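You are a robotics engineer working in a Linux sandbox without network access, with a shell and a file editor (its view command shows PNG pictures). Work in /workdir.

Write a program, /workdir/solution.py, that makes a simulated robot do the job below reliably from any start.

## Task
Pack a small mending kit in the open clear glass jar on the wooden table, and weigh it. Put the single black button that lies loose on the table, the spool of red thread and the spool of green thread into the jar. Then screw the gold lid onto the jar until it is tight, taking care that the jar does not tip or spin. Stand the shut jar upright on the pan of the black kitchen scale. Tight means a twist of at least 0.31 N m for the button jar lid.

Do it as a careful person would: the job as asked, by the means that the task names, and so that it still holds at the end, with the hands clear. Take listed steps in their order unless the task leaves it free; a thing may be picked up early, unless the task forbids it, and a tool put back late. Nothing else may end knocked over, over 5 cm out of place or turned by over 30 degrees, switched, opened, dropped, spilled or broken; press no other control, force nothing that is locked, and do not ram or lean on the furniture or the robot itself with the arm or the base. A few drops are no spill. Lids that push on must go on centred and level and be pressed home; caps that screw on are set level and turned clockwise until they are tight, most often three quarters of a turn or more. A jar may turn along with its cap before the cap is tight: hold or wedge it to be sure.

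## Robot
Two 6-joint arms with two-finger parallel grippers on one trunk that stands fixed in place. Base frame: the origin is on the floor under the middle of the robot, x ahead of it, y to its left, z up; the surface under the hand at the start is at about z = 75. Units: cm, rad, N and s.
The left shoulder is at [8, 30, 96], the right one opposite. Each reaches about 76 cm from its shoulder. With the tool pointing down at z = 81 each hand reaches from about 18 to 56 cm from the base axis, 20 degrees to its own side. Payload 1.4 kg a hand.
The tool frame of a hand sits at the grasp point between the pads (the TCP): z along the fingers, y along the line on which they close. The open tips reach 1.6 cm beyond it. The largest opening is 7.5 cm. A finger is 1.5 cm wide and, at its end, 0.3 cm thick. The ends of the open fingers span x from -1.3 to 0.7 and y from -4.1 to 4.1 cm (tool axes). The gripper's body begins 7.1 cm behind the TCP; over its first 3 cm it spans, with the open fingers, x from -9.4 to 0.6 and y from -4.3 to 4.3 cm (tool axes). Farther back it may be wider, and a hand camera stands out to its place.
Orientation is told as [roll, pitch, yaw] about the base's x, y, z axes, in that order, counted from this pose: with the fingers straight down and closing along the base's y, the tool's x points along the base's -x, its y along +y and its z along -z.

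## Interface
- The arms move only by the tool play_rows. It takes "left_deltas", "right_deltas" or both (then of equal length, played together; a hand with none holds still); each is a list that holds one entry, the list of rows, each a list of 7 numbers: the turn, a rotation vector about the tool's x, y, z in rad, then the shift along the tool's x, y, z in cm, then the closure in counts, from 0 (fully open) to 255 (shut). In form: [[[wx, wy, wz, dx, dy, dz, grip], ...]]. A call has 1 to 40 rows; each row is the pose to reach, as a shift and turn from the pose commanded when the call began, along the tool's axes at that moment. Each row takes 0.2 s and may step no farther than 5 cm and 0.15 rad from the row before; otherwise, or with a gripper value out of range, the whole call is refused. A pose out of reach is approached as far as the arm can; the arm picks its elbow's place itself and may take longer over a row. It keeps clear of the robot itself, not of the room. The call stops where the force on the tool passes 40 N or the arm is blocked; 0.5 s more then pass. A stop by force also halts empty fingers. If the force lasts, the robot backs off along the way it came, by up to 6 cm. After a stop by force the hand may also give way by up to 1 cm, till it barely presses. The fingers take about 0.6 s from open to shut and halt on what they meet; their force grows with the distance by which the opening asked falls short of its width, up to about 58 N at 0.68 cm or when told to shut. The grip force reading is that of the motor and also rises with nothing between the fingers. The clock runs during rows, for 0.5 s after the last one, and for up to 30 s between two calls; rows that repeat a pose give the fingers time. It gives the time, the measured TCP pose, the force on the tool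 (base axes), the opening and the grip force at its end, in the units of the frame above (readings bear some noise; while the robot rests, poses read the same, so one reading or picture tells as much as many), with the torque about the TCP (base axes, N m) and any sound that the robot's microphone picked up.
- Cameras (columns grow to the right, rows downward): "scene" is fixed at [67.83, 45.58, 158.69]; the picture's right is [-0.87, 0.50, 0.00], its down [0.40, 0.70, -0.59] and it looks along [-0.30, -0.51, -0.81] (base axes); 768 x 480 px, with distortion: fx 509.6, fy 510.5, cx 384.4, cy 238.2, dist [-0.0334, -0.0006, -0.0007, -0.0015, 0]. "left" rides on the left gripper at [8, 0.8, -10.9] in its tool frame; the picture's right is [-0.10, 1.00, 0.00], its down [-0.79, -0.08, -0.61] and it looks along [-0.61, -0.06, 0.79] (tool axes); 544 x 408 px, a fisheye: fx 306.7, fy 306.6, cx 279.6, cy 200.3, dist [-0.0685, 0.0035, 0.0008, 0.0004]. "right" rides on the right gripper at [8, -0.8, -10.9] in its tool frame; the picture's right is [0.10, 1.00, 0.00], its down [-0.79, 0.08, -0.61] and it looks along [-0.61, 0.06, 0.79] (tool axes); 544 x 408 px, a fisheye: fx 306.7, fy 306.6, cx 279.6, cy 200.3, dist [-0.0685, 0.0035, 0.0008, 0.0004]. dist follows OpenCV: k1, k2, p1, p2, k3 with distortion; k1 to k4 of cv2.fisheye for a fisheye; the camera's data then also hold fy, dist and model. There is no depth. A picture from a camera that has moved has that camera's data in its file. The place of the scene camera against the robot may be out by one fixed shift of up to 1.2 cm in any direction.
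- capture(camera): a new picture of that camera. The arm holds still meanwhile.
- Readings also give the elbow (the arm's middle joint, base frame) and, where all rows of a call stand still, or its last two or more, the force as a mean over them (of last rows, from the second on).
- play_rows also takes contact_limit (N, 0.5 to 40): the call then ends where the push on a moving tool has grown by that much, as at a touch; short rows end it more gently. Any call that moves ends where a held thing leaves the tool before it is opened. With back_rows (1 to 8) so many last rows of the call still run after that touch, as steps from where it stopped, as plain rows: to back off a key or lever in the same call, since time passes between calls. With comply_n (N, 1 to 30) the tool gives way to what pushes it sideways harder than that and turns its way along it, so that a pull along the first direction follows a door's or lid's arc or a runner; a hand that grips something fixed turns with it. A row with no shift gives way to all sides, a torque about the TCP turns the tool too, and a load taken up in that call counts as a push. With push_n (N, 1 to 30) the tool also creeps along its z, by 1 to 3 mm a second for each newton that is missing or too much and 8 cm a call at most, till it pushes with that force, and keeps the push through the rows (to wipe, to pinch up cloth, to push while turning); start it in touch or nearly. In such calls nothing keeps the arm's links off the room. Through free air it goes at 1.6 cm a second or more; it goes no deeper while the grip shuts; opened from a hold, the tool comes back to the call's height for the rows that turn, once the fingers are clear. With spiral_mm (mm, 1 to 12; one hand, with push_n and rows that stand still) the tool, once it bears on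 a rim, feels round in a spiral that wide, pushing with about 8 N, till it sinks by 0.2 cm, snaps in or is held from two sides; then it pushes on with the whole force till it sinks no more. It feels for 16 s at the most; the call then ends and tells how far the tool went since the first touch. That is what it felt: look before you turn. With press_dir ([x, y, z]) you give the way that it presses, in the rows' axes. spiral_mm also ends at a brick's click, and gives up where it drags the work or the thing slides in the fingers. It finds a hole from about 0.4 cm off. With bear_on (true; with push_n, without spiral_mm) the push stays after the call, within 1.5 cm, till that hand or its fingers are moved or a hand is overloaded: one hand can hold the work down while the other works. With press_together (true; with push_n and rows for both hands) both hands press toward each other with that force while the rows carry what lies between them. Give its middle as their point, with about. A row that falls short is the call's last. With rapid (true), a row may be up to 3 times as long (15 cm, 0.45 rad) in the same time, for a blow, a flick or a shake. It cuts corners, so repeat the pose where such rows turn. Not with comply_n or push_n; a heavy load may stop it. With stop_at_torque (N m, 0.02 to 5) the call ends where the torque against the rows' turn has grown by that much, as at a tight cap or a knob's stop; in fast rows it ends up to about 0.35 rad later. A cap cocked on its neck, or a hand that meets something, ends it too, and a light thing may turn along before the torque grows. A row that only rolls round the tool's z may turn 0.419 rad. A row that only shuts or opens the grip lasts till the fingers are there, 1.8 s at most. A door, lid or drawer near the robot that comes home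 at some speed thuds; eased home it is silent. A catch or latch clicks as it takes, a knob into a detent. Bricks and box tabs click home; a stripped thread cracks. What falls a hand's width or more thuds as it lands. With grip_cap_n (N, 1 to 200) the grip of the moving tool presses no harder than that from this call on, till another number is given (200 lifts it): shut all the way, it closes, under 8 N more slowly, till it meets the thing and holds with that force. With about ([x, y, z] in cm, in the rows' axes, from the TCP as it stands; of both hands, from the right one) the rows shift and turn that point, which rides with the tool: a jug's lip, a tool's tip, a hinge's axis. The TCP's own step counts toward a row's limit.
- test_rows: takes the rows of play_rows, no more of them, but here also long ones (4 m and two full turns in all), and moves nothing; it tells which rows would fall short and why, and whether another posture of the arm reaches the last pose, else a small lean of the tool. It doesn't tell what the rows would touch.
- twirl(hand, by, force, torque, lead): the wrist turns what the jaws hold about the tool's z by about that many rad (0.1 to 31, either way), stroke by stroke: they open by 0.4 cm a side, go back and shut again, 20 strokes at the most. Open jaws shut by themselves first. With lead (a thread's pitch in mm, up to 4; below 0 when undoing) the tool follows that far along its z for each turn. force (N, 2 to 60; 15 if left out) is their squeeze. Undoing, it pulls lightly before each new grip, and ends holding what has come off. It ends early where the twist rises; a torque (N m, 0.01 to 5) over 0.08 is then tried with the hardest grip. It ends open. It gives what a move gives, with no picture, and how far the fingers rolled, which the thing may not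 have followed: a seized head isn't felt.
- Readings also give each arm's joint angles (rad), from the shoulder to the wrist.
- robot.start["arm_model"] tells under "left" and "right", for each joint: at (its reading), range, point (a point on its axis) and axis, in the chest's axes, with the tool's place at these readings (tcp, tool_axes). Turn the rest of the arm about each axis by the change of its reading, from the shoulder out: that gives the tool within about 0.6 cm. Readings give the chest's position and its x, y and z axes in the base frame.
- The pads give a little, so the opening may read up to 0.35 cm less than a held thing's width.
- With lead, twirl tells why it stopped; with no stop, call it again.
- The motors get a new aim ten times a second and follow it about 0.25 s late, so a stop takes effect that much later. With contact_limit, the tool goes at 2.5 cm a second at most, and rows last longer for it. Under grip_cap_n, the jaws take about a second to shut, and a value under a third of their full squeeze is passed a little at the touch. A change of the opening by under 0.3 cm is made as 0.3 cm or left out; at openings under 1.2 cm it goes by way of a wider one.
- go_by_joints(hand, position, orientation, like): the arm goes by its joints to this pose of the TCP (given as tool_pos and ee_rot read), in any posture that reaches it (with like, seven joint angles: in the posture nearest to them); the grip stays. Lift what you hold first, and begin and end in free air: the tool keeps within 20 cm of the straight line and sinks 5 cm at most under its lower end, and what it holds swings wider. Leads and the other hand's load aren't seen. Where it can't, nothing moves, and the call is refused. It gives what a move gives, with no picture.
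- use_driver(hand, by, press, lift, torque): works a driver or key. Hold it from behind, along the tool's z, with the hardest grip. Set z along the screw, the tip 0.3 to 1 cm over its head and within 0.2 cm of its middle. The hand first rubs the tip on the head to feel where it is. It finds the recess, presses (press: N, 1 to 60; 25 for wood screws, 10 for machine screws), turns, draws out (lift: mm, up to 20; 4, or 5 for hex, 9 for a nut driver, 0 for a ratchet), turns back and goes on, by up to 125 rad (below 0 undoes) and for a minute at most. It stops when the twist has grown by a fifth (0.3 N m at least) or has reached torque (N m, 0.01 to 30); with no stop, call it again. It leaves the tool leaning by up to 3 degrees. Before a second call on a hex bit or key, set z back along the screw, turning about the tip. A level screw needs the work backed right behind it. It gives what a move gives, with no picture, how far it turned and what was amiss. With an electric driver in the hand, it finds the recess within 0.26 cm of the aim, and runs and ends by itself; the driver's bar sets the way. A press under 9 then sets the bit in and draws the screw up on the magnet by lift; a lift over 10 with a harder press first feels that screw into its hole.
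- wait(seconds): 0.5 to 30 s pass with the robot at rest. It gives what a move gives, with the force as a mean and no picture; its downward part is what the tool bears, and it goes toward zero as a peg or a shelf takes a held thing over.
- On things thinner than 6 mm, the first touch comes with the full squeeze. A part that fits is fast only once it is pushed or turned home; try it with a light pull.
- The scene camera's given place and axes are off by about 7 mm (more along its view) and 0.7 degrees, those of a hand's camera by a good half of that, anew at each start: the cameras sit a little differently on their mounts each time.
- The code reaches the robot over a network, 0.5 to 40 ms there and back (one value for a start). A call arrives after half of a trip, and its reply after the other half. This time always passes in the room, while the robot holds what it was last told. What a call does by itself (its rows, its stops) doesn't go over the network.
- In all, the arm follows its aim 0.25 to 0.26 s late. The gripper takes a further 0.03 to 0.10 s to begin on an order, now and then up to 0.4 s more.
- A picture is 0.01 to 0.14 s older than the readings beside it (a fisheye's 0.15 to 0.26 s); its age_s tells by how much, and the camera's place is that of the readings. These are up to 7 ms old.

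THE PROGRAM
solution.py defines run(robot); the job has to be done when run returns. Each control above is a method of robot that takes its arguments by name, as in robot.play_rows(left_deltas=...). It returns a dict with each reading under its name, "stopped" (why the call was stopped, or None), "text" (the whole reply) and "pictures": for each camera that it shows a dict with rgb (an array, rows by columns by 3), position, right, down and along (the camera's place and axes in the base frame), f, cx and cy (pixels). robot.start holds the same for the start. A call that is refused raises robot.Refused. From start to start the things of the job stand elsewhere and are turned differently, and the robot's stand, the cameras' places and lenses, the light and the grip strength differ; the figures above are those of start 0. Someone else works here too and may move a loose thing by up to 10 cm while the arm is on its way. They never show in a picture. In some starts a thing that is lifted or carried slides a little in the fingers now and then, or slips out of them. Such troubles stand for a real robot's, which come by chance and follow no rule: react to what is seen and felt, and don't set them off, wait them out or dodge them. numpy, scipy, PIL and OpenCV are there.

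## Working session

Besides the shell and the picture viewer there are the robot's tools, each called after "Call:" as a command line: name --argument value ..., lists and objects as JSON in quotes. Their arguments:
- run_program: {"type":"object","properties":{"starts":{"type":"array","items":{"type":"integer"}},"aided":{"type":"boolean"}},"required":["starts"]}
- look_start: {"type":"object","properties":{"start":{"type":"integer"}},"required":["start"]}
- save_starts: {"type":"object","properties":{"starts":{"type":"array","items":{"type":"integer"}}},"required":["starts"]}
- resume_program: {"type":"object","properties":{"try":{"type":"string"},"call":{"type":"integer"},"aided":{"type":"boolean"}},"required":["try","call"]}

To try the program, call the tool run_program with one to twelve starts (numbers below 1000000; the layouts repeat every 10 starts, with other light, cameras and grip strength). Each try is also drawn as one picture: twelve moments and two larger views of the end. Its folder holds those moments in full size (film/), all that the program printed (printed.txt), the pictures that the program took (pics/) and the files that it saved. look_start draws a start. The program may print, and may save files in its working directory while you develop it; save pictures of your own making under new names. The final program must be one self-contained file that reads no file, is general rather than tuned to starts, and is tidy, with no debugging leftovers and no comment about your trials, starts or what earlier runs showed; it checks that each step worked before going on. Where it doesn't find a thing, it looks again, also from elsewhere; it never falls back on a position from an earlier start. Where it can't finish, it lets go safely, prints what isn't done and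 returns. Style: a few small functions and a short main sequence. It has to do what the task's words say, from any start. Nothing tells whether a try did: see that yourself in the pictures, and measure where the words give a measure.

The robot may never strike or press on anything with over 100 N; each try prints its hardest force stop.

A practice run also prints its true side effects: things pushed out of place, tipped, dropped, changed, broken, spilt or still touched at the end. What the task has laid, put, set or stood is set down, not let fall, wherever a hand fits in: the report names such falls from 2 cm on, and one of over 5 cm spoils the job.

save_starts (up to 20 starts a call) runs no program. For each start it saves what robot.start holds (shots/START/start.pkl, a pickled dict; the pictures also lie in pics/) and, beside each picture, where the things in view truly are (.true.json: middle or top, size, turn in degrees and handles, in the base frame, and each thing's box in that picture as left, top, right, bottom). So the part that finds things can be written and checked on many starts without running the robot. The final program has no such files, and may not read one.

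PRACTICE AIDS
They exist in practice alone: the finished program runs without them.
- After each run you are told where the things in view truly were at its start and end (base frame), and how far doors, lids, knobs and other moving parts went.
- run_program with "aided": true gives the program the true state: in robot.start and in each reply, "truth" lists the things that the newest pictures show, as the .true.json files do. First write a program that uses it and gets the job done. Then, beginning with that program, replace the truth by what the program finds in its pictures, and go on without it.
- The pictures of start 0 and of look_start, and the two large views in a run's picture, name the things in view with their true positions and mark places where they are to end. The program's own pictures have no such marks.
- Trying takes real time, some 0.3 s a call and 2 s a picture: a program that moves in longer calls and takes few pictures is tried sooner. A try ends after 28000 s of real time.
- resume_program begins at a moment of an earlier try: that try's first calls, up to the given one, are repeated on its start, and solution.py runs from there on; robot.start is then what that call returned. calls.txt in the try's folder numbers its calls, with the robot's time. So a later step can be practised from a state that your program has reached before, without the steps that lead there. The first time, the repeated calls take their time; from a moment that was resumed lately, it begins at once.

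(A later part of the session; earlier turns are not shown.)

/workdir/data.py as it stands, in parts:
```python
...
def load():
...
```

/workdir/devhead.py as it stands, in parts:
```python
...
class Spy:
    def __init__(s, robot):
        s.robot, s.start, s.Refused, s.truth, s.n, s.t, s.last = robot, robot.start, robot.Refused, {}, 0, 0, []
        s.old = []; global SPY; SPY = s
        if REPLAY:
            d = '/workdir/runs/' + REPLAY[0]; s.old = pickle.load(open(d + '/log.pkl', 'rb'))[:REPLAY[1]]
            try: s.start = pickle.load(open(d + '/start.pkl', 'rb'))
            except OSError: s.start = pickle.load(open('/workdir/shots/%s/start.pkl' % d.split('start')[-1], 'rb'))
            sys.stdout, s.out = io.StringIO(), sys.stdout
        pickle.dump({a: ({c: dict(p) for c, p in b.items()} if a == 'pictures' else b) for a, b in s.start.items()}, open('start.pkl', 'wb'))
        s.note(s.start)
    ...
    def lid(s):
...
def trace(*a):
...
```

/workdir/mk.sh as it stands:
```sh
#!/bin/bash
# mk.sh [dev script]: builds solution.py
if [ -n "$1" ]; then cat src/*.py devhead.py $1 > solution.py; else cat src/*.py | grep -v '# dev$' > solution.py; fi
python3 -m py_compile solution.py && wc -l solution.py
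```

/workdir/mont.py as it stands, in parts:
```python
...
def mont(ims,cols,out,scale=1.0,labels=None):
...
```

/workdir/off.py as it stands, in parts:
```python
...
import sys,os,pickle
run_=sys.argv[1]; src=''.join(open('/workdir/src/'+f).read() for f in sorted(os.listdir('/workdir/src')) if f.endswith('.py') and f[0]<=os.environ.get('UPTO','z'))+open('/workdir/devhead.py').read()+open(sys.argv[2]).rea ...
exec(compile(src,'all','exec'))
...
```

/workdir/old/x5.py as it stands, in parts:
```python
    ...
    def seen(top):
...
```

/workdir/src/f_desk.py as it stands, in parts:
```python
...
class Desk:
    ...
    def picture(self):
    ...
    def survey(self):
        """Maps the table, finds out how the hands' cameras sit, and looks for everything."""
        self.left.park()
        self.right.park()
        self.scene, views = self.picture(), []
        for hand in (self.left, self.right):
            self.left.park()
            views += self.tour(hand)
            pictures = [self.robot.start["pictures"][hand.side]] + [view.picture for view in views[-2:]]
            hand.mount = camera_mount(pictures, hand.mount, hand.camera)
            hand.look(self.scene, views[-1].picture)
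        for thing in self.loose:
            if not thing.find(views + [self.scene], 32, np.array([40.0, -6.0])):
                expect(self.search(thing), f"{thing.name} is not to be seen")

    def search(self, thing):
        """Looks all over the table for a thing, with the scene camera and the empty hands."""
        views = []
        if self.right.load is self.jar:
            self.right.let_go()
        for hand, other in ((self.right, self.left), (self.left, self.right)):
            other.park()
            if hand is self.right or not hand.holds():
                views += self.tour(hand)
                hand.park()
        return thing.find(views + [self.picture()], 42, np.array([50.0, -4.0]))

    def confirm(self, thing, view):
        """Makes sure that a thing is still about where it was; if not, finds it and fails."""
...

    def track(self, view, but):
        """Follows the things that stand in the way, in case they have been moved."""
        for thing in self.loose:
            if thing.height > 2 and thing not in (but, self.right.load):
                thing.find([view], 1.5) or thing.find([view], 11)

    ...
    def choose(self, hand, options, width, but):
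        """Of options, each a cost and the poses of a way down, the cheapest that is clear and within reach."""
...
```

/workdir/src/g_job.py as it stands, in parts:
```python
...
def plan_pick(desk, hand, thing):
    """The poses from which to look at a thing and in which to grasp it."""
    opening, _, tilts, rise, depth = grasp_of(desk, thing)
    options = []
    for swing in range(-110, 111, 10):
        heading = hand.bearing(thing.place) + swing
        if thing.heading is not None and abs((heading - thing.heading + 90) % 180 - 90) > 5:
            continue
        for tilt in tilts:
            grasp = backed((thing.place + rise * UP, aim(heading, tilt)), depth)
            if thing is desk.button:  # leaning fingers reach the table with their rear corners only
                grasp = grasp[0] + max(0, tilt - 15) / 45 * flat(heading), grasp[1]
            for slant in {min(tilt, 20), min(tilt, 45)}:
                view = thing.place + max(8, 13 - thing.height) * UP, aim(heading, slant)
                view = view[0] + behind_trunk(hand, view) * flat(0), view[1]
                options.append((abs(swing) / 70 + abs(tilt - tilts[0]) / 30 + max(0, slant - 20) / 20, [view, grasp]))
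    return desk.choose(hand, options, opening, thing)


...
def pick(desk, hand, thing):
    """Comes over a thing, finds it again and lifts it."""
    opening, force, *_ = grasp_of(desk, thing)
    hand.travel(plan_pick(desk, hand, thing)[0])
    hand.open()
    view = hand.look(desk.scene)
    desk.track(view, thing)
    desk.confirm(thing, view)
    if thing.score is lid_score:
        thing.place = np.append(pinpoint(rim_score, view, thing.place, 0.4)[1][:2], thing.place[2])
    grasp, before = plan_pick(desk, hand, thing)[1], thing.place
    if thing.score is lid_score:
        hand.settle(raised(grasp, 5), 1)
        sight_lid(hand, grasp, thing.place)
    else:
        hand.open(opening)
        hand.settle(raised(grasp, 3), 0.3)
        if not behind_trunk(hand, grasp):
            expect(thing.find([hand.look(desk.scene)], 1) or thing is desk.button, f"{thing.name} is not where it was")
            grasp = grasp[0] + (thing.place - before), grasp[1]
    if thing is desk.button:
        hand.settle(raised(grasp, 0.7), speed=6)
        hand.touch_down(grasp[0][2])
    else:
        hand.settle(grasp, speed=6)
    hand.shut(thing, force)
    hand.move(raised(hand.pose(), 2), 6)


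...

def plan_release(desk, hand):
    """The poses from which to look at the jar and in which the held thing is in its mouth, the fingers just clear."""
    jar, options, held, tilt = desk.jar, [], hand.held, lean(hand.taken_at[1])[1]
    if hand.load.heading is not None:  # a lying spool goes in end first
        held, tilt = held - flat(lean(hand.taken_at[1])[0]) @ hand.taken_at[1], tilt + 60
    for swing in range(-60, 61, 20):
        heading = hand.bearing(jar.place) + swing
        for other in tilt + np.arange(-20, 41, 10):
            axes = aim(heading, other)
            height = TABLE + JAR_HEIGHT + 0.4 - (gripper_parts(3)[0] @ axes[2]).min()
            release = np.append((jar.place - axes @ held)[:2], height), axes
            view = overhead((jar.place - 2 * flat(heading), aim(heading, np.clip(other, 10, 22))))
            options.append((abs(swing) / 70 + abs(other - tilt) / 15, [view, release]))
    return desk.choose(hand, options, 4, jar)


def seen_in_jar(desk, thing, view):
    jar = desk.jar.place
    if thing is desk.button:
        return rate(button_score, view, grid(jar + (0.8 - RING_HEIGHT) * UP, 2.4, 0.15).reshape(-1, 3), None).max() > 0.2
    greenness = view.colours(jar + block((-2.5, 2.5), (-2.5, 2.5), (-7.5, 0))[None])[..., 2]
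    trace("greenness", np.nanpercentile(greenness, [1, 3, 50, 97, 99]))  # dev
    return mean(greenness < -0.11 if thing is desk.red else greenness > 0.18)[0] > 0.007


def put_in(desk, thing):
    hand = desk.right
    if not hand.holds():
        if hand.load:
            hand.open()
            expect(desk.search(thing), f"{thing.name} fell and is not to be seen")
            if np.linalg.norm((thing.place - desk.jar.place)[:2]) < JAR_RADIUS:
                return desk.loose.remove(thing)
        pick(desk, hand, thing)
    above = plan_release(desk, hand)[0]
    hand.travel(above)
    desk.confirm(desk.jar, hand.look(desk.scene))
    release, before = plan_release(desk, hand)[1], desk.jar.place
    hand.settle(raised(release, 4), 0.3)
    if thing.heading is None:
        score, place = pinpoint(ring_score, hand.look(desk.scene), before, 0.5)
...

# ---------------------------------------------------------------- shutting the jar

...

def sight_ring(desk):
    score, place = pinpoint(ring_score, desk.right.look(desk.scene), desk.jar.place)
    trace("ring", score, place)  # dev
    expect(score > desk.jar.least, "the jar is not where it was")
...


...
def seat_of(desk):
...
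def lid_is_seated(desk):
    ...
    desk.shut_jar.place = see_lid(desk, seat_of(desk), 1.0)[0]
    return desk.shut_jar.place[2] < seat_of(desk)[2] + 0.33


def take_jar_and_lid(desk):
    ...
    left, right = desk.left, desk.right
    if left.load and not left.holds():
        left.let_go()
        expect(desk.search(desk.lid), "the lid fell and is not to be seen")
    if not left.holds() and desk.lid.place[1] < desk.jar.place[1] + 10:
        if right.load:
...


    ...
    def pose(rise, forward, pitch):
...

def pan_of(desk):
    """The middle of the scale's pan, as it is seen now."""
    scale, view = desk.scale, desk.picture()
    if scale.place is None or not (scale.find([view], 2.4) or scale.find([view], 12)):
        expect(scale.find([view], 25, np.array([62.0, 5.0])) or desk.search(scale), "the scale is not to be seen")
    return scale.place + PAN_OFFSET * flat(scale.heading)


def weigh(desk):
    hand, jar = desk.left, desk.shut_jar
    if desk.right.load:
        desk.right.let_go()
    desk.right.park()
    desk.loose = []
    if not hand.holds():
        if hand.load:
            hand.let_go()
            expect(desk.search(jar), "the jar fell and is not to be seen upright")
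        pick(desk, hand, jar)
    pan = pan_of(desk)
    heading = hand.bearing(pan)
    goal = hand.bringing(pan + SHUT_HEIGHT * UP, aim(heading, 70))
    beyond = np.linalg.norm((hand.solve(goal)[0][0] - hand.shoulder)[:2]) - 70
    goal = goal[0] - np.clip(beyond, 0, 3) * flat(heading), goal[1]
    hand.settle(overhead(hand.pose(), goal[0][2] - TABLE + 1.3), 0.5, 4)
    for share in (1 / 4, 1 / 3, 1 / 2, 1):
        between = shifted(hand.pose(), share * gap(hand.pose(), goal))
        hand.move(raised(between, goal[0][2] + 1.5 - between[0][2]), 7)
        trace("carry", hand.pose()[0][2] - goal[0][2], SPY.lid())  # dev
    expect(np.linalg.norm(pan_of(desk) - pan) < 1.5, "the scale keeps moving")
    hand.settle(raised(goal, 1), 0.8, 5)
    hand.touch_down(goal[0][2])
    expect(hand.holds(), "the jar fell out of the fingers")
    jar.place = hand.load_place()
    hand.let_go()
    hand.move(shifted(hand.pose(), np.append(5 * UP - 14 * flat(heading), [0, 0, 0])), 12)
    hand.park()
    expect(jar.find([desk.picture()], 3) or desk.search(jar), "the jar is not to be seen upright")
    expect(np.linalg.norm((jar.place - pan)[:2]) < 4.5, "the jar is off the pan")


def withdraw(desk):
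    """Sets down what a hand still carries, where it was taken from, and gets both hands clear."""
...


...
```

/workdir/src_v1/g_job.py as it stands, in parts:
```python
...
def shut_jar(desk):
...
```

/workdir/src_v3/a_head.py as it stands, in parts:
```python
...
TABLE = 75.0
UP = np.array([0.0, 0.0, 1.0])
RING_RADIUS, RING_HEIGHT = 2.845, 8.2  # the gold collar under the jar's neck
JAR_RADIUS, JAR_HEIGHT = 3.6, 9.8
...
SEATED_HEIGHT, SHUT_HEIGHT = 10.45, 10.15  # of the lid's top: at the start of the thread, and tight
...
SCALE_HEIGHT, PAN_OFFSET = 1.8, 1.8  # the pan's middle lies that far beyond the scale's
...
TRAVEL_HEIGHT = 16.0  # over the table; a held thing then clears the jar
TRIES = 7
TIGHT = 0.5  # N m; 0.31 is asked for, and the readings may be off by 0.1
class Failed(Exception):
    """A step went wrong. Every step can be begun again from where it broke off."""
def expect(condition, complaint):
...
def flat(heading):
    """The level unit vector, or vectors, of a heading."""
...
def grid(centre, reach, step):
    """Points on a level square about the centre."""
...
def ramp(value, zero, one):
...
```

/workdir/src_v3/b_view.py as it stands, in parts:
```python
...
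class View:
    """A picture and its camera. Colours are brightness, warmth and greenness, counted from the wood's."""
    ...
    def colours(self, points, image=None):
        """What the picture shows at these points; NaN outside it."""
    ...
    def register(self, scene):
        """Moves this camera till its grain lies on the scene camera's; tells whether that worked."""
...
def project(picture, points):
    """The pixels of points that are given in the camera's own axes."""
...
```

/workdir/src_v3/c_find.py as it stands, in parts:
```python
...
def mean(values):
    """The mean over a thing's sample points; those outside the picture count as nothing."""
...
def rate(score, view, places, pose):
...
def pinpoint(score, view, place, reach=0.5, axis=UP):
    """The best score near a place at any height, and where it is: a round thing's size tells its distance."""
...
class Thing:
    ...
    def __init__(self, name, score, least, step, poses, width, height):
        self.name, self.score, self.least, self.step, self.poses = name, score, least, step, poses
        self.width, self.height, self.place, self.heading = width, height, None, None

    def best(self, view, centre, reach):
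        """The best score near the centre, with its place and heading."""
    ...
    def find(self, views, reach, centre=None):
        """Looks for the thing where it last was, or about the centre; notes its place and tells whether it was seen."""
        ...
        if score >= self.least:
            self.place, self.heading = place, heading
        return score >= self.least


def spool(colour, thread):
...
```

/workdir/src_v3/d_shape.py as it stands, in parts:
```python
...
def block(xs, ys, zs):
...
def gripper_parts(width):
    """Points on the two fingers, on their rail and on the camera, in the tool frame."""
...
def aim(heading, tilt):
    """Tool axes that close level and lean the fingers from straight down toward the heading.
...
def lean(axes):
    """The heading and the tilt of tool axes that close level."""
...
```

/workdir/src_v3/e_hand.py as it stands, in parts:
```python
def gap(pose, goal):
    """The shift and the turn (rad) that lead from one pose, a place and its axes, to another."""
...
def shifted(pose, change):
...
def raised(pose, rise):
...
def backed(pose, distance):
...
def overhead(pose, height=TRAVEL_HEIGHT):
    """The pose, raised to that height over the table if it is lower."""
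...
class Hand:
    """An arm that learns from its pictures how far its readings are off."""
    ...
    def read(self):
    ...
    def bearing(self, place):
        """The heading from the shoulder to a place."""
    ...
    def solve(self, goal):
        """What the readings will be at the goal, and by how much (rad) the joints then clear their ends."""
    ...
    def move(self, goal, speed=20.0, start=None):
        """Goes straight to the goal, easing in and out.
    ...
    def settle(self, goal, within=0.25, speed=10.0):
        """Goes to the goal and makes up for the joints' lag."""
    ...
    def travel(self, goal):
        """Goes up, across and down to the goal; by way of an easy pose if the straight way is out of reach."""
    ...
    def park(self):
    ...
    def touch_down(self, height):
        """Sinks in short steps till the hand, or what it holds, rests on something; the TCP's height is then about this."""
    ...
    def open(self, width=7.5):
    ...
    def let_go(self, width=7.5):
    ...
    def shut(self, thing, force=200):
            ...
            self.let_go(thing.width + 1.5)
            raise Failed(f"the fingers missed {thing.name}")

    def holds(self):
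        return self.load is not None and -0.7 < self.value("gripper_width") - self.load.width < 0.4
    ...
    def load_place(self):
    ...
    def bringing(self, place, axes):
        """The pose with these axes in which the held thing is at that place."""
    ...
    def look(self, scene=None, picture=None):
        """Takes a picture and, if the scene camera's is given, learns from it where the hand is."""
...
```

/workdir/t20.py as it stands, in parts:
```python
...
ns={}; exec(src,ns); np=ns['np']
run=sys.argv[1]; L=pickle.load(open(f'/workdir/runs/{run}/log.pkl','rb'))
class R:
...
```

View /workdir/v/a.png

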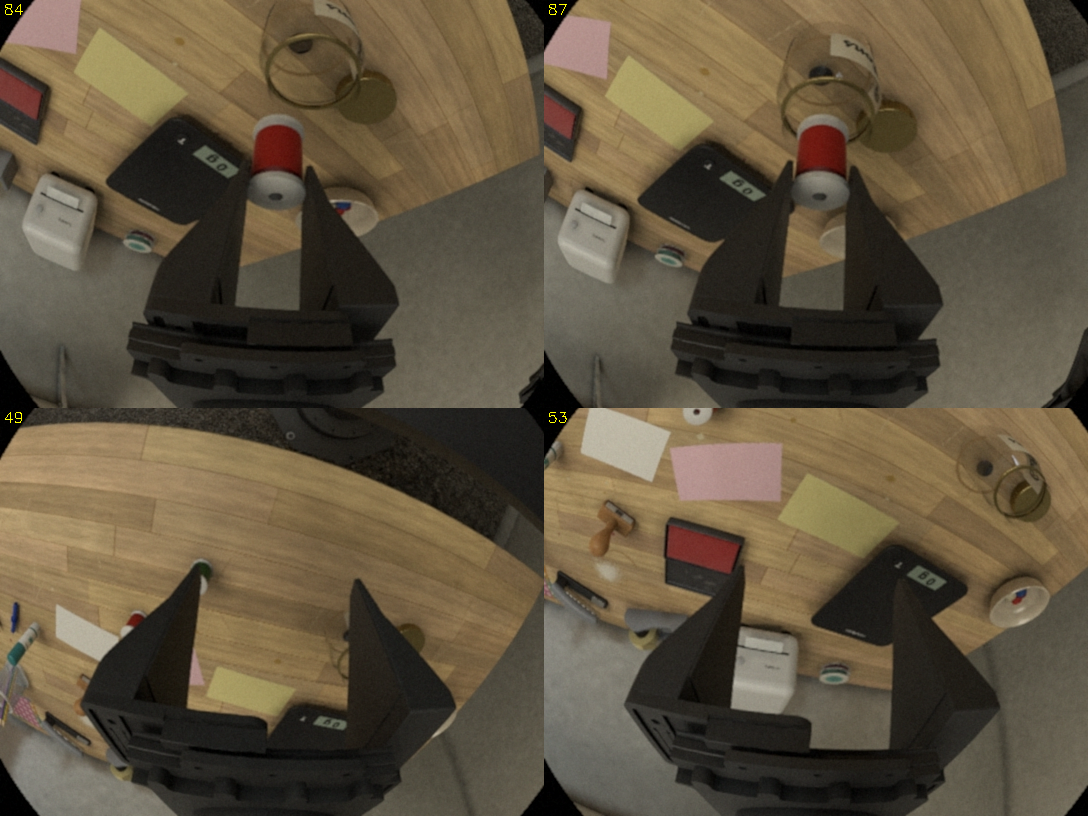

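```bash
cd /workdir && python3 - <<'E'
def sub(f,a,b,n=1):
    s=open(f).read(); assert s.count(a)>=1,(f,a); open(f,'w').write(s.replace(a,b,n))
def between(f,a,b,new):
    s=open(f).read(); i=s.index(a); j=s.index(b,i); open(f,'w').write(s[:i]+new+s[j:])
g='src/g_job.py'; d='src/f_desk.py'; c='src/c_find.py'; e='src/e_hand.py'
sub('src/a_head.py','TRIES = 7','TRIES = 10')
sub(c,'''        self.width, self.height, self.place, self.heading = width, height, None, None
''','''        self.width, self.height, self.place, self.heading = width, height, None, None
        self.taken, self.missed = False, []  # whether it has been gripped since it was found; the axes of failed grasps
''')
sub(c,'''            self.place, self.heading = place, heading
''','''            self.place, self.heading = place, heading
''')
sub(e,'''            raise Failed(f"the fingers missed {thing.name}")
''','''            raise Failed(f"the fingers missed {thing.name}")
        thing.taken, thing.missed = True, []
''')
# desk
sub(d,'''        for thing in self.loose:
            if not thing.find(views + [self.scene], 32, np.array([40.0, -6.0])):
                expect(self.search(thing), f"{thing.name} is not to be seen")
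''','''        for thing in self.loose:
            expect(thing.find(views + [self.scene], 32, np.array([40.0, -6.0])) or self.search(thing), f"{thing.name} is not to be seen")
        expect(self.scale.find([self.scene], 32, np.array([55.0, 0.0])) or self.search(self.scale), "the scale is not to be seen")
        self.scale.poses = [(self.scale.heading + swing, SCALE_HEIGHT) for swing in range(-45, 46, 15)]  # an arm will hide its display
''')
sub(d,'''        return thing.find(views + [self.picture()], 42, np.array([50.0, -4.0]))
''','''        views.append(self.picture())
        self.track(views, thing)
        return thing.find(views, 42, np.array([50.0, -4.0]))
''')
sub(d,'''    def track(self, view, but):''','''    def track(self, views, but):''')
sub(d,'''            if thing.height > 2 and thing not in (but, self.right.load):
                thing.find([view], 1.5) or thing.find([view], 11)''','''            if thing.height > 2 and thing.place is not None and thing not in (but, self.right.load):
                thing.find(views, 1.5) or thing.find(views, 11)''')
sub(g,'desk.track(view, thing)','desk.track([view], thing)')
# pick
sub(g,'''                options.append((abs(swing) / 70 + abs(tilt - tilts[0]) / 30 + max(0, slant - 20) / 20, [view, grasp]))
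''','''                cost = abs(swing) / 70 + abs(tilt - tilts[0]) / 30 + max(0, slant - 20) / 20
                cost += sum(ramp(np.trace(axes.T @ grasp[1]), 2.8, 3) for axes in thing.missed)
                options.append((cost, [view, raised(grasp, 3), grasp]))
''')
sub(g,'''    grasp, before = plan_pick(desk, hand, thing)[1], thing.place
''','''    grasp, before = plan_pick(desk, hand, thing)[-1], thing.place
    thing.missed.append(grasp[1])
''')
# filling
between(g,'def plan_release','# ---------------------------------------------------------------- shutting','''def plan_release(desk, hand):
    """The poses from which to look at the jar and in which the held thing is in its mouth, the fingers just clear."""
    jar, options, held, tilt = desk.jar, [], hand.held, lean(hand.taken_at[1])[1]
    if hand.load.heading is not None:  # a lying spool goes in end first
        held, tilt = held - flat(lean(hand.taken_at[1])[0]) @ hand.taken_at[1], tilt + 60
    for swing in range(-60, 61, 20):
        heading = hand.bearing(jar.place) + swing
        for other in tilt + np.arange(-20, 41, 10):
            axes = aim(heading, other)
            height = TABLE + JAR_HEIGHT + 0.4 - (gripper_parts(3)[0] @ axes[2]).min()
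            release = np.append((jar.place - axes @ held)[:2], height), axes
            view = overhead((jar.place - 2 * flat(heading), aim(heading, np.clip(other, 10, 22))))
            options.append((abs(swing) / 70 + abs(other - tilt) / 15, [view, release]))
    return desk.choose(hand, options, 4, jar)


def release_in_jar(desk, hand):
    thing = hand.load
    hand.travel(plan_release(desk, hand)[0])
    desk.confirm(desk.jar, hand.look(desk.scene))
    release, before = plan_release(desk, hand)[1], desk.jar.place
    hand.settle(raised(release, 4), 0.3)
    if thing.heading is None:
        score, place = pinpoint(ring_score, hand.look(desk.scene), before, 0.5)
        trace("mouth", score, place - before)  # dev
        expect(score > desk.jar.least, "the jar is not where it was")
        release = release[0] + (place - before) * [1, 1, 0], release[1]
    hand.settle(release, speed=5)
    hand.open(thing.width + 1)
    hand.move(raised(release, 4), 10)


def seen_in_jar(desk, thing):
    hand, jar = desk.right, desk.jar
    heading = hand.bearing(jar.place)
    hand.travel(overhead((jar.place - 2 * flat(heading), aim(heading, 18)), TRAVEL_HEIGHT + 2))
    hand.open()
    view = hand.look(desk.scene)
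    desk.confirm(jar, view)
    if thing is desk.button:
        return rate(button_score, view, grid(jar.place + (0.7 - RING_HEIGHT) * UP, 2.4, 0.15).reshape(-1, 3), None).max() > 0.2
    greenness = view.colours(jar.place + block((-2.5, 2.5), (-2.5, 2.5), (-7.5, 0))[None])[..., 2]
    trace("greenness", np.nanpercentile(greenness, [1, 3, 50, 97, 99]))  # dev
    return mean(greenness < -0.11 if thing is desk.red else greenness > 0.18)[0] > 0.007


def put_in(desk, thing):
    hand = desk.right
    if not thing.taken:
        pick(desk, hand, thing)
    if hand.holds():
        release_in_jar(desk, hand)
    if not seen_in_jar(desk, thing):
        trace("inside", thing.name, 0)  # dev
        if not desk.search(thing):
            print(f"I can't see {thing.name}, neither in the jar nor beside it.")
        elif np.linalg.norm((thing.place - desk.jar.place)[:2]) > JAR_RADIUS:
            thing.taken = False
            raise Failed(f"{thing.name} lies beside the jar")
    desk.loose.remove(thing)


''')
sub(g,'''def sight_ring(desk):
    score, place = pinpoint(ring_score, desk.right.look(desk.scene), desk.jar.place)''','''def sight_ring(desk, scene=None):
    score, place = pinpoint(ring_score, desk.right.look(scene), desk.jar.place)''')
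sub(g,'''        sight_ring(desk)
        hand.settle(side''','''        sight_ring(desk, desk.scene)
        hand.settle(side''')
sub(g,'seat_of(desk)[2] + 0.33','seat_of(desk)[2] + 0.45')
between(g,'def pan_of','def withdraw','''def pan_of(desk):
    """The middle of the scale's pan, as it was last seen."""
    desk.scale.find([desk.picture()], 12)
    return desk.scale.place + PAN_OFFSET * flat(desk.scale.heading)


def stand_on_pan(desk, hand):
    pan = pan_of(desk)
    heading = hand.bearing(pan)
    goal = hand.bringing(pan + SHUT_HEIGHT * UP, aim(heading, 70))
    beyond = np.linalg.norm((hand.solve(goal)[0][0] - hand.shoulder)[:2]) - 70.5
    goal = goal[0] - np.clip(beyond, 0, 3) * flat(heading), goal[1]
    hand.move(overhead(hand.pose(), goal[0][2] - TABLE + 1), 4)
    hand.settle(overhead(hand.pose(), goal[0][2] - TABLE + 1), 0.5, 4)
    for share in (1 / 5, 1 / 4, 1 / 3, 1 / 2, 1):
        between = shifted(hand.pose(), share * gap(hand.pose(), goal))
        hand.move(raised(between, goal[0][2] + 1.3 - between[0][2]), 7)
        trace("carry", hand.pose()[0][2] - goal[0][2], SPY.lid())  # dev
    expect(np.linalg.norm(pan_of(desk) - pan) < 1.5, "the scale keeps moving")
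    hand.settle(raised(goal, 1), 0.8, 5)
    hand.touch_down(goal[0][2])
    desk.shut_jar.place = hand.load_place()


def weigh(desk):
    hand, jar = desk.left, desk.shut_jar
    if desk.right.load:
        desk.right.let_go()
    desk.right.park()
    desk.loose = []
    if not jar.taken:
        pick(desk, hand, jar)
    if hand.holds():
        stand_on_pan(desk, hand)
    if hand.load:
        hand.let_go()
        hand.move(raised(backed(hand.pose(), 12), 1), 12)
    hand.park()
    expect(jar.find([desk.picture()], 3) or desk.search(jar), "the jar is not to be seen upright")
    jar.taken = False
    expect(np.linalg.norm((jar.place - pan_of(desk))[:2]) < 5, "the jar is off the pan")


''')
sub(g,'''    hand.move(overhead(hand.pose(), goal[0][2] - TABLE + 1), 4)
''','')
sub(g,'''    if left.load and not left.holds():
        left.let_go()
        expect(desk.search(desk.lid), "the lid fell and is not to be seen")
''','''    if desk.lid.taken and not left.holds():
        if left.load:
            left.let_go()
        expect(desk.search(desk.lid), "the lid fell and is not to be seen")
        desk.lid.taken = False
''')
E
grep -n "carry" runs/023_start1[05]/trace.txt | head -3; python3 lg.py 023_start15 275 285 left 2>/dev/null | head -12
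```

```text
runs/023_start10/trace.txt:153:#258 t356 carry 2.79 TRUE [0.0, 0.1, 4.5] tilt 2 jar 2
runs/023_start10/trace.txt:154:#259 t359 carry 1.67 TRUE [0.0, 0.1, 4.5] tilt 1 jar 1
runs/023_start10/trace.txt:155:#260 t361 carry 1.87 TRUE [0.1, 0.1, 4.5] tilt 1 jar 1
275 t373 l n2 [72.85  6.24 86.26] h-23 t65 F [-8.3  2.  -1.5] w 6.02   
276 t374 l n2 [72.81  6.28 86.03] h-23 t65 F [-6.   1.2 -1.5] w 6.02   
277 t375 l n2 [72.85  6.3  85.86] h-23 t65 F [-3.6  1.1 -0.3] w 6.02   
278 t376 l n2 [72.83  6.24 85.55] h-23 t65 F [-7.9  3.1 -0.1] w 6.02   
279 t377 l n2 [73.    6.19 85.52] h-23 t65 F [-7.8  2.8 -0.6] w 6.02   
280 t378 l n2 [73.07  6.19 85.49] h-23 t66 F [-7.8  2.1 -0.3] w 6.02   
281 t379 l n2 [73.18  6.14 85.44] h-23 t66 F [-7.   1.6  0.8] w 6.02   
282 t380 l n2 [73.31  6.12 85.42] h-23 t67 F [-4.8  1.   0.7] w 6.02   
283 t380 l n2 [73.39  6.08 85.4 ] h-23 t67 F [-3.8  0.3  1. ] w 6.02   
284 t381 l n2 [73.47  6.06 85.4 ] h-23 t67 F [-6.   1.8  0.8] w 6.02   
285 t383 l n3 [73.68  6.02 85.72] h-23 t68 F [-3.5  0.2  1.5] w 7.49   
```

```bash
cd /workdir && cat > x1.py <<'E'
# rehearsal of lost things: lets each listed thing go once, in mid-move
DROP = {"the spool of red thread": 2, "the lid": 2, "the shut jar": 2}
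_play = Hand.play
def play(self, rows, **o):
    name = self.load.name if self.load else None
    if name in DROP and self.holds() and np.linalg.norm(np.array(rows)[-1][3:]) > 4:
        DROP[name] -= 1
        if DROP[name] <= 0:
            del DROP[name]; k = len(rows) // 2
            wide = int(max(0, 255 * (1 - (self.load.width + 1) / 7.5)))
            R = [[*map(float, r), 255 if i < k else wide] for i, r in enumerate(rows)][:k + 3]
            self.robot.play_rows(**{self.side + "_deltas": [R]})
            _play(self, np.zeros((5, 6))); trace("DROPPED", name, self.pose()[0])
            raise Failed("slip")
    _play(self, rows, **o)
Hand.play = play
E
./mk.sh x1.py
```

```text
1129 solution.py
```

Call:
run_program --starts '[13,19,14,12]' --aided true

```text
start 13: the program ran to its end; ended at 659 s after 483 calls; force stops 2, the hardest at 48 N; side effects: none; picture: runs/024_start13/film.png
truly, at the start (base frame, cm): button middle [19.1, -1.9, 75.2], turned -65.0 degrees; button jar middle [37.2, 3.3, 79.9], turned -161.0 degrees; thread spool middle [35.5, -12.1, 77.1], turned -161.0 degrees; thread spool middle [35.0, -27.3, 77.1], turned -86.0 degrees; kitchen scale pan top [64.8, 14.8, 76.8], turned -96.0 degrees; button middle [48.7, 34.0, 76.6], turned 116.0 degrees; button middle [49.3, 32.9, 76.2], turned -69.0 degrees; button jar lid middle [36.0, 20.0, 75.7], turned -180.0 degrees; button middle [48.7, 34.0, 75.9], turned 180.0 degrees; button dish middle [50.0, 34.0, 77.1], turned -180.0 degrees; blank card middle [50.0, -28.0, 75.0], turned -102.0 degrees; button middle [49.3, 35.1, 76.2], turned 5.0 degrees; button middle [50.7, 32.9, 76.6], turned 42.0 degrees; button middle [50.7, 35.1, 76.6], turned 79.0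 degrees; glue stick middle [52.0, -40.0, 79.8], turned -180.0 degrees; button middle [51.3, 34.0, 76.2], turned -32.0 degrees
truly, at the end (base frame, cm): 
truly, parts that move: kitchen scale tare button slides from 0 (shut) to 2 (open) mm: -0 at the start, -0 to -0 on the way, -0 at the end
I can't see the spool of red thread, neither in the jar nor beside it.
Stopped: the left hand fell short of its goal. Not done: screw it tight; stand the jar on the scale.

start 19: the program ran to its end; ended at 544 s after 383 calls; force stops 0; side effects: thread red on the floor; picture: runs/024_start19/film.png
truly, at the start (base frame, cm): button middle [28.3, 1.9, 75.2], turned -17.0 degrees; button jar middle [47.1, -2.9, 79.9], turned 115.0 degrees; thread spool middle [35.5, -20.1, 77.1], turned 89.0 degrees; thread spool middle [23.1, -26.9, 77.1], turned 86.0 degrees; kitchen scale pan top [69.8, 9.8, 76.8], turned -96.0 degrees; button middle [53.7, 29.0, 76.6], turned 116.0 degrees; button middle [53.7, 29.0, 75.9], turned 180.0 degrees; button middle [54.3, 30.1, 76.2], turned 5.0 degrees; button middle [54.3, 27.9, 76.2], turned -69.0 degrees; button dish middle [55.0, 29.0, 77.1], turned -180.0 degrees; button jar lid middle [41.0, 15.0, 75.7], turned -180.0 degrees; button middle [55.7, 30.1, 76.6], turned 79.0 degrees; button middle [55.7, 27.9, 76.6], turned 42.0 degrees; blank card middle [55.0, -33.0, 75.0], turned -102.0 degrees; button middle [56.3, 29.0, 76.2], turned -32.0 degrees; blank card middle [56.2, -18.5, 75.0], turned -71.0 degrees
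truly, at the end (base frame, cm): 
truly, parts that move: kitchen scale tare button slides from 0 (shut) to 2 (open) mm: -0 at the start, -0 to -0 on the way, -0 at the end; label printer power button slides from 0 (shut) to 2 (open) mm: -0 at the start, -0 to -0 on the way, -0 at the end
I can't see the spool of red thread, neither in the jar nor beside it.
Stopped: the lid does not go onto the neck. Not done: set the lid on the jar; screw it tight; stand the jar on the scale.

start 14: the program ran to its end; ended at 606 s after 414 calls; force stops 0; side effects: none; picture: runs/024_start14/film.png
truly, at the start (base frame, cm): button middle [37.1, -3.4, 75.2], turned -117.0 degrees; button jar middle [40.3, -10.2, 79.9], turned 172.0 degrees; thread spool middle [37.5, -20.5, 77.1], turned 94.0 degrees; thread spool middle [47.5, -20.5, 77.1], turned -18.0 degrees; kitchen scale pan top [69.8, 9.8, 76.8], turned -96.0 degrees; button middle [53.7, 29.0, 76.6], turned 116.0 degrees; button middle [53.7, 29.0, 75.9], turned 180.0 degrees; button middle [54.3, 30.1, 76.2], turned 5.0 degrees; button middle [54.3, 27.9, 76.2], turned -69.0 degrees; button dish middle [55.0, 29.0, 77.1], turned -180.0 degrees; button jar lid middle [41.0, 15.0, 75.7], turned -180.0 degrees; button middle [55.7, 30.1, 76.6], turned 79.0 degrees; button middle [55.7, 27.9, 76.6], turned 42.0 degrees; blank card middle [55.0, -33.0, 75.0], turned -102.0 degrees; button middle [56.3, 29.0, 76.2], turned -32.0 degrees; glue stick middle [57.0, -45.0, 79.8], turned -180.0 degrees
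truly, at the end (base frame, cm): button middle [69.7, 10.8, 77.4], turned -147.0 degrees; button jar middle [69.8, 9.7, 81.7], turned -155.0 degrees; thread spool middle [69.6, 11.4, 79.7], turned 99.0 degrees; thread spool middle [70.0, 9.3, 83.8], turned 32.0 degrees; kitchen scale pan top [69.8, 9.8, 76.8], turned -96.0 degrees; button middle [53.7, 29.0, 76.6], turned 116.0 degrees; button middle [54.3, 30.1, 76.2], turned 5.0 degrees; glue stick middle [57.0, -45.0, 79.8], turned -180.0 degrees; button dish middle [55.0, 29.0, 77.1], turned -180.0 degrees; button middle [54.3, 27.9, 76.2], turned -69.0 degrees; blank card middle [55.0, -33.0, 75.0], turned -102.0 degrees; button middle [55.7, 30.1, 76.6], turned 79.0 degrees; button middle [55.7, 27.9, 76.6], turned 42.0 degrees; button middle [56.3, 29.0, 76.2], turned -32.0 degrees; plotter pen middle [56.7, -51.4, 75.8], turned -103.0 degrees; blank card middle [56.2, -18.5, 75.0], turned -71.0 degrees
truly, parts that move: kitchen scale tare button slides from 0 (shut) to 2 (open) mm: -0 at the start, -0 to -0 on the way, -0 at the end; label printer power button slides from 0 (shut) to 2 (open) mm: -0 at the start, -0 to -0 on the way, -0 at the end

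start 12: the program ran to its end; ended at 577 s after 402 calls; force stops 0; side effects: none; picture: runs/024_start12/film.png
truly, at the start (base frame, cm): button middle [22.4, -21.6, 75.2], turned 33.0 degrees; button jar middle [41.3, -12.4, 79.9], turned 83.0 degrees; thread spool middle [27.6, -9.9, 77.1], turned -178.0 degrees; thread spool middle [30.9, -25.8, 77.1], turned -11.0 degrees; kitchen scale pan top [64.8, 4.8, 76.8], turned -96.0 degrees; button middle [48.7, 24.0, 76.6], turned 116.0 degrees; button middle [49.3, 25.1, 76.2], turned 5.0 degrees; button middle [48.7, 24.0, 75.9], turned 180.0 degrees; button dish middle [50.0, 24.0, 77.1], turned -180.0 degrees; button middle [50.7, 25.1, 76.6], turned 79.0 degrees; button middle [49.3, 22.9, 76.2], turned -69.0 degrees; button middle [50.7, 22.9, 76.6], turned 42.0 degrees; button middle [51.3, 24.0, 76.2], turned -32.0 degrees; blank card middle [50.0, -38.0, 75.0], turned -102.0 degrees; blank card middle [51.2, -23.5, 75.0], turned -71.0 degrees; button jar lid middle [36.0, 10.0, 75.7], turned -180.0 degrees
truly, at the end (base frame, cm): button jar middle [64.9, 4.9, 81.7], turned 110.0 degrees; thread spool middle [64.5, 3.9, 78.6], turned 65.0 degrees; thread spool middle [65.4, 5.7, 80.9], turned 15.0 degrees; kitchen scale pan top [64.8, 4.8, 76.8], turned -96.0 degrees; blank card middle [50.0, -38.0, 75.0], turned -102.0 degrees; glue stick middle [52.0, -50.0, 79.8], turned -180.0 degrees; button middle [48.7, 24.0, 76.6], turned 116.0 degrees; button middle [49.3, 25.1, 76.2], turned 5.0 degrees; button dish middle [50.0, 24.0, 77.1], turned -180.0 degrees; button middle [50.7, 25.1, 76.6], turned 79.0 degrees; button middle [49.3, 22.9, 76.2], turned -69.0 degrees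; button middle [50.7, 22.9, 76.6], turned 42.0 degrees; button middle [51.3, 24.0, 76.2], turned -32.0 degrees; blank card middle [51.2, -23.5, 75.0], turned -71.0 degrees; plotter pen middle [51.7, -56.4, 75.8], turned -103.0 degrees; rubber stamp middle [62.0, -38.0, 78.9], turned -118.0 degrees
truly, parts that move: kitchen scale tare button slides from 0 (shut) to 2 (open) mm: -0 at the start, -0 to -0 on the way, -0 at the end; label printer power button slides from 0 (shut) to 2 (open) mm: -0 at the start, -0 to -0 on the way, -0 at the end
```

```bash
cd /workdir; python3 tr.py '024*' 40
```

```text
== 024_start12  lid 2.6 2.1 0.1 0.1 0.0 -0.0 -0.1 -0.2 twist 268 -0.04 0.55 -0.47
   #50 thud | #70 thud | #71 DROPPED red [37.97 -13.17 91.78] | #71 FAILED slip | #74 inside red 0 | #95 find red 0.55 [21.07 -6.50 76.40] 156.67 42 | #95 FAILED red lies beside jar | #180 thud | #181 DROPPED lid [39.01 -3.97 90.02] | #181 FAILED slip | #208 find lid 0.79 [37.34 0.71 76.45] None 42 | #334 find scale 0.70 [62.20 4.76 76.80] -6.67 12 | #340 DROPPED shut jar [50.15 -6.68 90.39] | #340 FAILED slip | #346 find shut jar 0.01 [43.62 -11.63 85.15] None 3 | #367 find shut jar 0.78 [47.46 -7.54 85.15] None 42 | #368 find scale 0.69 [62.16 4.76 76.80] -6.67 12 | #368 FAILED jar is off pan | #382 find scale 0.52 [62.24 4.71 76.80] -6.11 12 | #390 find scale 0.49 [61.93 4.80 76.80] -6.67 12 | #402 find scale 0.63 [62.29 4.80 76.80] -8.33 12
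== 024_start13 I can't see the spool of red thread, neither in the jar nor beside it.
Stopped: the left hand fell short of its goal. Not done: screw it tight; stand the jar on the scale. lid 3.4 1.4 0.8 3.7 1.2 1.0 3.7 1.1 0.7 1.7 2.2 1.1 twist 100 -0.04 1.00 -0.83
   #68 thud | #69 DROPPED red [34.94 2.73 92.02] | #69 FAILED slip | #72 inside red 0 | #93 find red 0.45 [49.74 35.67 76.40] 91.11 42 | #158 thud | #159 DROPPED lid [33.27 9.70 89.64] | #159 FAILED slip | #186 find lid 0.72 [34.63 12.45 76.45] None 42 | #202 ! stopped in row 1 (left hand): force on tool passed its limit at 48 N (readings are  | #202 FAILED left hand stopped (stopped in row 1 (left hand): force on tool passed its limi | #232 FAILED lid does not go onto neck | #248 FAILED lid does not go onto neck | #266 FAILED lid does not go onto neck | #282 FAILED lid does not go onto neck | #298 FAILED lid does not go onto neck | #315 FAILED lid does not go onto neck | #331 FAILED lid does not go onto neck | #351 sight 0.75 [-0.20 0.95 0.49] | #363 FAILED lid has come off neck | #377 FAILED lid jammed on its | #382 sight 0.66 [1.85 -1.38 1.79] | #382 fix left [1.85 -1.38 1.79] 0.08 | #397 FAILED lid is not to be seen over jar | #403 FAILED left hand fell short of its goal | #410 sight 0.59 [1.88 -0.62 -0.70] | #410 fix left [1.88 -0.62 -0.70] 0.14 | #415 FAILED left hand fell short of its goal | #421 sight 0.78 [-0.84 1.30 0.56] | #421 fix left [-0.84 1.30 0.56] 0.10 | #426 FAILED left hand fell short of its goal | #432 FAILED left hand fell short of its goal | #444 FAILED left hand fell short of its goal | #450 sight 0.72 [-1.49 0.24 -0.04] | #450 fix left [-1.49 0.24 -0.04] 0.03 | #455 ! stopped in row 3 (left hand): force on tool passed its limit at 40 N (readings are  | #455 FAILED left hand stopped (stopped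 in row 3 (left hand): force on tool passed its limi | #459 sight 0.57 [-2.29 1.43 -0.32] | #459 fix left [-2.29 1.43 -0.32] 0.09 | #464 FAILED left hand fell short of its goal
== 024_start14  lid 2.7 2.2 0.1 0.0 -0.0 -0.1 -0.1 -0.2 twist 272 -0.02 0.65 -0.60
   #53 thud | #75 DROPPED red [38.08 -11.94 91.74] | #75 FAILED slip | #78 inside red 0 | #99 find red 0.58 [31.83 -27.89 76.40] 64.44 42 | #99 FAILED red lies beside jar | #192 thud | #193 DROPPED lid [39.31 -0.94 89.94] | #193 FAILED slip | #220 find lid 0.75 [38.64 0.89 76.45] None 42 | #343 find scale 0.68 [67.44 9.73 76.80] -6.11 12 | #349 DROPPED shut jar [51.88 -3.55 89.98] | #349 FAILED slip | #355 find shut jar 0.00 [42.23 -13.43 86.95] None 3 | #376 find shut jar 0.84 [49.12 -4.45 85.15] None 42 | #377 find scale 0.67 [67.49 9.73 76.80] -6.11 12 | #377 FAILED jar is off pan | #387 sight 0.82 [-0.76 0.19 0.02] | #392 find scale 0.68 [67.36 9.73 76.80] -5.56 12 | #400 find scale 0.51 [67.49 9.78 76.80] -6.67 12 | #414 find scale 0.57 [67.58 9.91 76.80] -7.22 12
== 024_start19 I can't see the spool of red thread, neither in the jar nor beside it.
Stopped: the lid does not go onto the neck. Not done: set the lid on the jar; screw it tight; stand the jar on the scale. lid 3.0 1.7 0.9 1.6 2.0 1.2 4.9 1.1 0.9 1.5 2.3 1.9 twist 
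   #52 thud | #72 thud | #73 thud | #73 DROPPED red [43.94 -6.78 92.14] | #73 FAILED slip | #76 inside red 0 | #97 find red 0.39 [53.85 28.24 76.40] 118.89 42 | #117 find jar 0.44 [45.46 -5.02 83.20] None 2.50 | #131 find jar 0.45 [45.39 -5.04 83.20] None 2.50 | #153 sight 0.63 [0.50 -0.38 -1.07] | #153 fix left [0.50 -0.38 -1.07] 1.33 | #159 thud | #160 DROPPED lid [44.05 2.17 90.66] | #160 FAILED slip | #187 find lid 0.71 [37.23 9.95 76.45] None 42 | #191 find jar 0.47 [45.70 -5.40 83.20] None 2.50 | #235 FAILED lid does not go onto neck | #250 FAILED lid does not go onto neck | #270 FAILED lid does not go onto neck | #287 FAILED lid does not go onto neck | #301 FAILED lid does not go onto neck | #316 FAILED lid does not go onto neck | #334 FAILED lid does not go onto neck | #350 FAILED lid does not go onto neck | #364 FAILED lid does not go onto neck | #376 ! r as arm can: row 1 (row 1: arm can't take that pose from this posture; short by 0.
```

View /workdir/runs/024_start13/film.png

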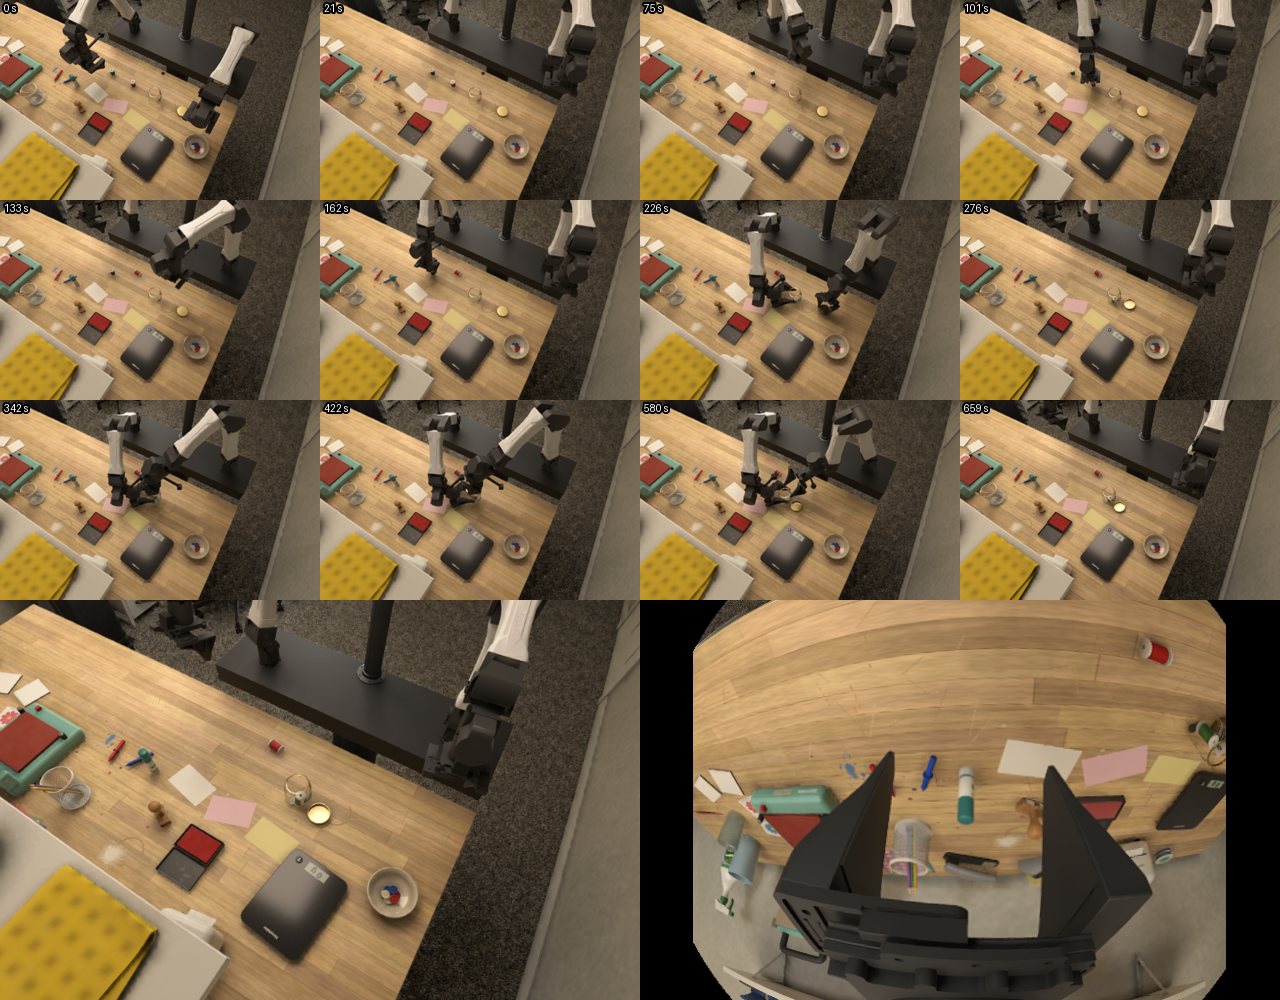

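```bash
cd /workdir && cat > t21.py <<'E'
# collects (picture, registered pose, true things) of every capture of aided runs, by replaying look() results
import sys,os,pickle,glob
ns={}; exec(''.join(open(f).read() for f in sorted(glob.glob('/workdir/src/*.py')))+open('/workdir/devhead.py').read(),ns); globals().update(ns); ns['trace']=lambda *a:0
from mont import mont
out=[]
for run,ids in (('024_start13',(93,)),('024_start12',(95,)),('024_start14',(99,)),('024_start19',(97,))):
    L=pickle.load(open(f'runs/{run}/log.pkl','rb')); caps=[(i+1,*list(l['r']['pictures'].items())[0],l['r'].get('truth')) for i,l in enumerate(L) if l['name']=='capture']
    scene=View(caps[0][2]); k=[c[0] for c in caps].index(ids[0]); views=[]
    for n,cam,pic,T in caps[k-4:k+1]:
        v=View(pic)
        if cam!='scene': v.register(scene)
        T=T['things'] if isinstance(T,dict) else T
        views.append((n,cam,pic,v.position,v.axes,[(t['centre'],t.get('tilt'),t.get('box')) for t in T if t['name']=='thread spool']))
    out.append((run,views))
pickle.dump(out,open('lying.pkl','wb'))
for run,views in out:
    for n,cam,pic,p,a,T in views: print(run,n,cam,T)
E
python3 t21.py
```

```text
024_start13 76 right [([27.6, -14.2, 76.4], 90, None), ([35.0, -27.3, 77.1], 0, None)]
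024_start13 80 right [([27.6, -14.2, 76.4], 90, None), ([35.0, -27.3, 77.1], 0, None)]
024_start13 86 left [([27.6, -14.2, 76.4], 90, None), ([35.0, -27.3, 77.1], 0, None)]
024_start13 90 left [([27.6, -14.2, 76.4], 90, None), ([35.0, -27.3, 77.1], 0, None)]
024_start13 93 scene [([27.6, -14.2, 76.4], 90, None), ([35.0, -27.3, 77.1], 0, None)]
024_start12 78 right [([21.6, -6.1, 76.4], 90, None), ([30.9, -25.8, 77.1], 0, None)]
024_start12 82 right [([21.6, -6.1, 76.4], 90, None), ([30.9, -25.8, 77.1], 0, None)]
024_start12 88 left [([21.6, -6.1, 76.4], 90, None), ([30.9, -25.8, 77.1], 0, None)]
024_start12 92 left [([21.6, -6.1, 76.4], 90, None), ([30.9, -25.8, 77.1], 0, None)]
024_start12 95 scene [([21.6, -6.1, 76.4], 90, None), ([30.9, -25.8, 77.1], 0, None)]
024_start14 82 right [([32.7, -27.0, 76.4], 90, None), ([47.5, -20.5, 77.1], 0, None)]
024_start14 86 right [([32.7, -27.0, 76.4], 90, None), ([47.5, -20.5, 77.1], 0, None)]
024_start14 92 left [([32.7, -27.0, 76.4], 90, None), ([47.5, -20.5, 77.1], 0, None)]
024_start14 96 left [([32.7, -27.0, 76.4], 90, None), ([47.5, -20.5, 77.1], 0, None)]
024_start14 99 scene [([32.7, -27.0, 76.4], 90, None), ([47.5, -20.5, 77.1], 0, None)]
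024_start19 80 right [([11.7, -34.8, 1.4], 90, None), ([23.1, -26.9, 77.1], 0, None)]
024_start19 84 right [([11.7, -34.8, 1.4], 90, None), ([23.1, -26.9, 77.1], 0, None)]
024_start19 90 left [([11.7, -34.8, 1.4], 90, None), ([23.1, -26.9, 77.1], 0, None)]
024_start19 94 left [([11.7, -34.8, 1.4], 90, None), ([23.1, -26.9, 77.1], 0, None)]
024_start19 97 scene [([23.1, -26.9, 77.1], 0, None)]
```

```bash
cd /workdir && cat > t22.py <<'E'
import sys,os,pickle,glob
ns={}; exec(''.join(open(f).read() for f in sorted(glob.glob('/workdir/src/*.py')))+open('/workdir/devhead.py').read(),ns); globals().update(ns); ns['trace']=lambda *a:0
from mont import mont
D=pickle.load(open('lying.pkl','rb')); red=spool('red',red_thread); C=[];N=[]
dish={'024_start13':(50,34),'024_start12':(50,24),'024_start14':(55,29),'024_start19':(55,29)}
for run,views in D:
    for n,cam,pic,p,a,T in views:
        v=View(pic,p,a)
        for tag,c in (('s',T[0][0][:2]),('d',dish[run])):
            if tag=='s' and run.endswith('19'): continue
            s,pl,h=red.best(v,np.array(c,float),3.5)
            if s<0.12 and tag=='d': continue
            u=project(pic,(np.append(c,76.4)-p)@a).astype(int); R=int(5*pic['f']/np.linalg.norm(pl-p))
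            im=np.pad(pic['rgb'],((300,300),(300,300),(0,0)))[max(0,u[1]+300-R):u[1]+300+R,max(0,u[0]+300-R):u[0]+300+R]
            if im.size==0 or im.max()==0: continue
            C.append(cv2.resize(im[...,::-1],(160,160),interpolation=cv2.INTER_CUBIC)); N.append('%s%s %s %.2f %s'%(run[-2:],tag,cam[0],s,h if h is None else int(h)))
mont(C,8,'v/a.png',1,N)
E
python3 t22.py
```

```text
(no output)
```

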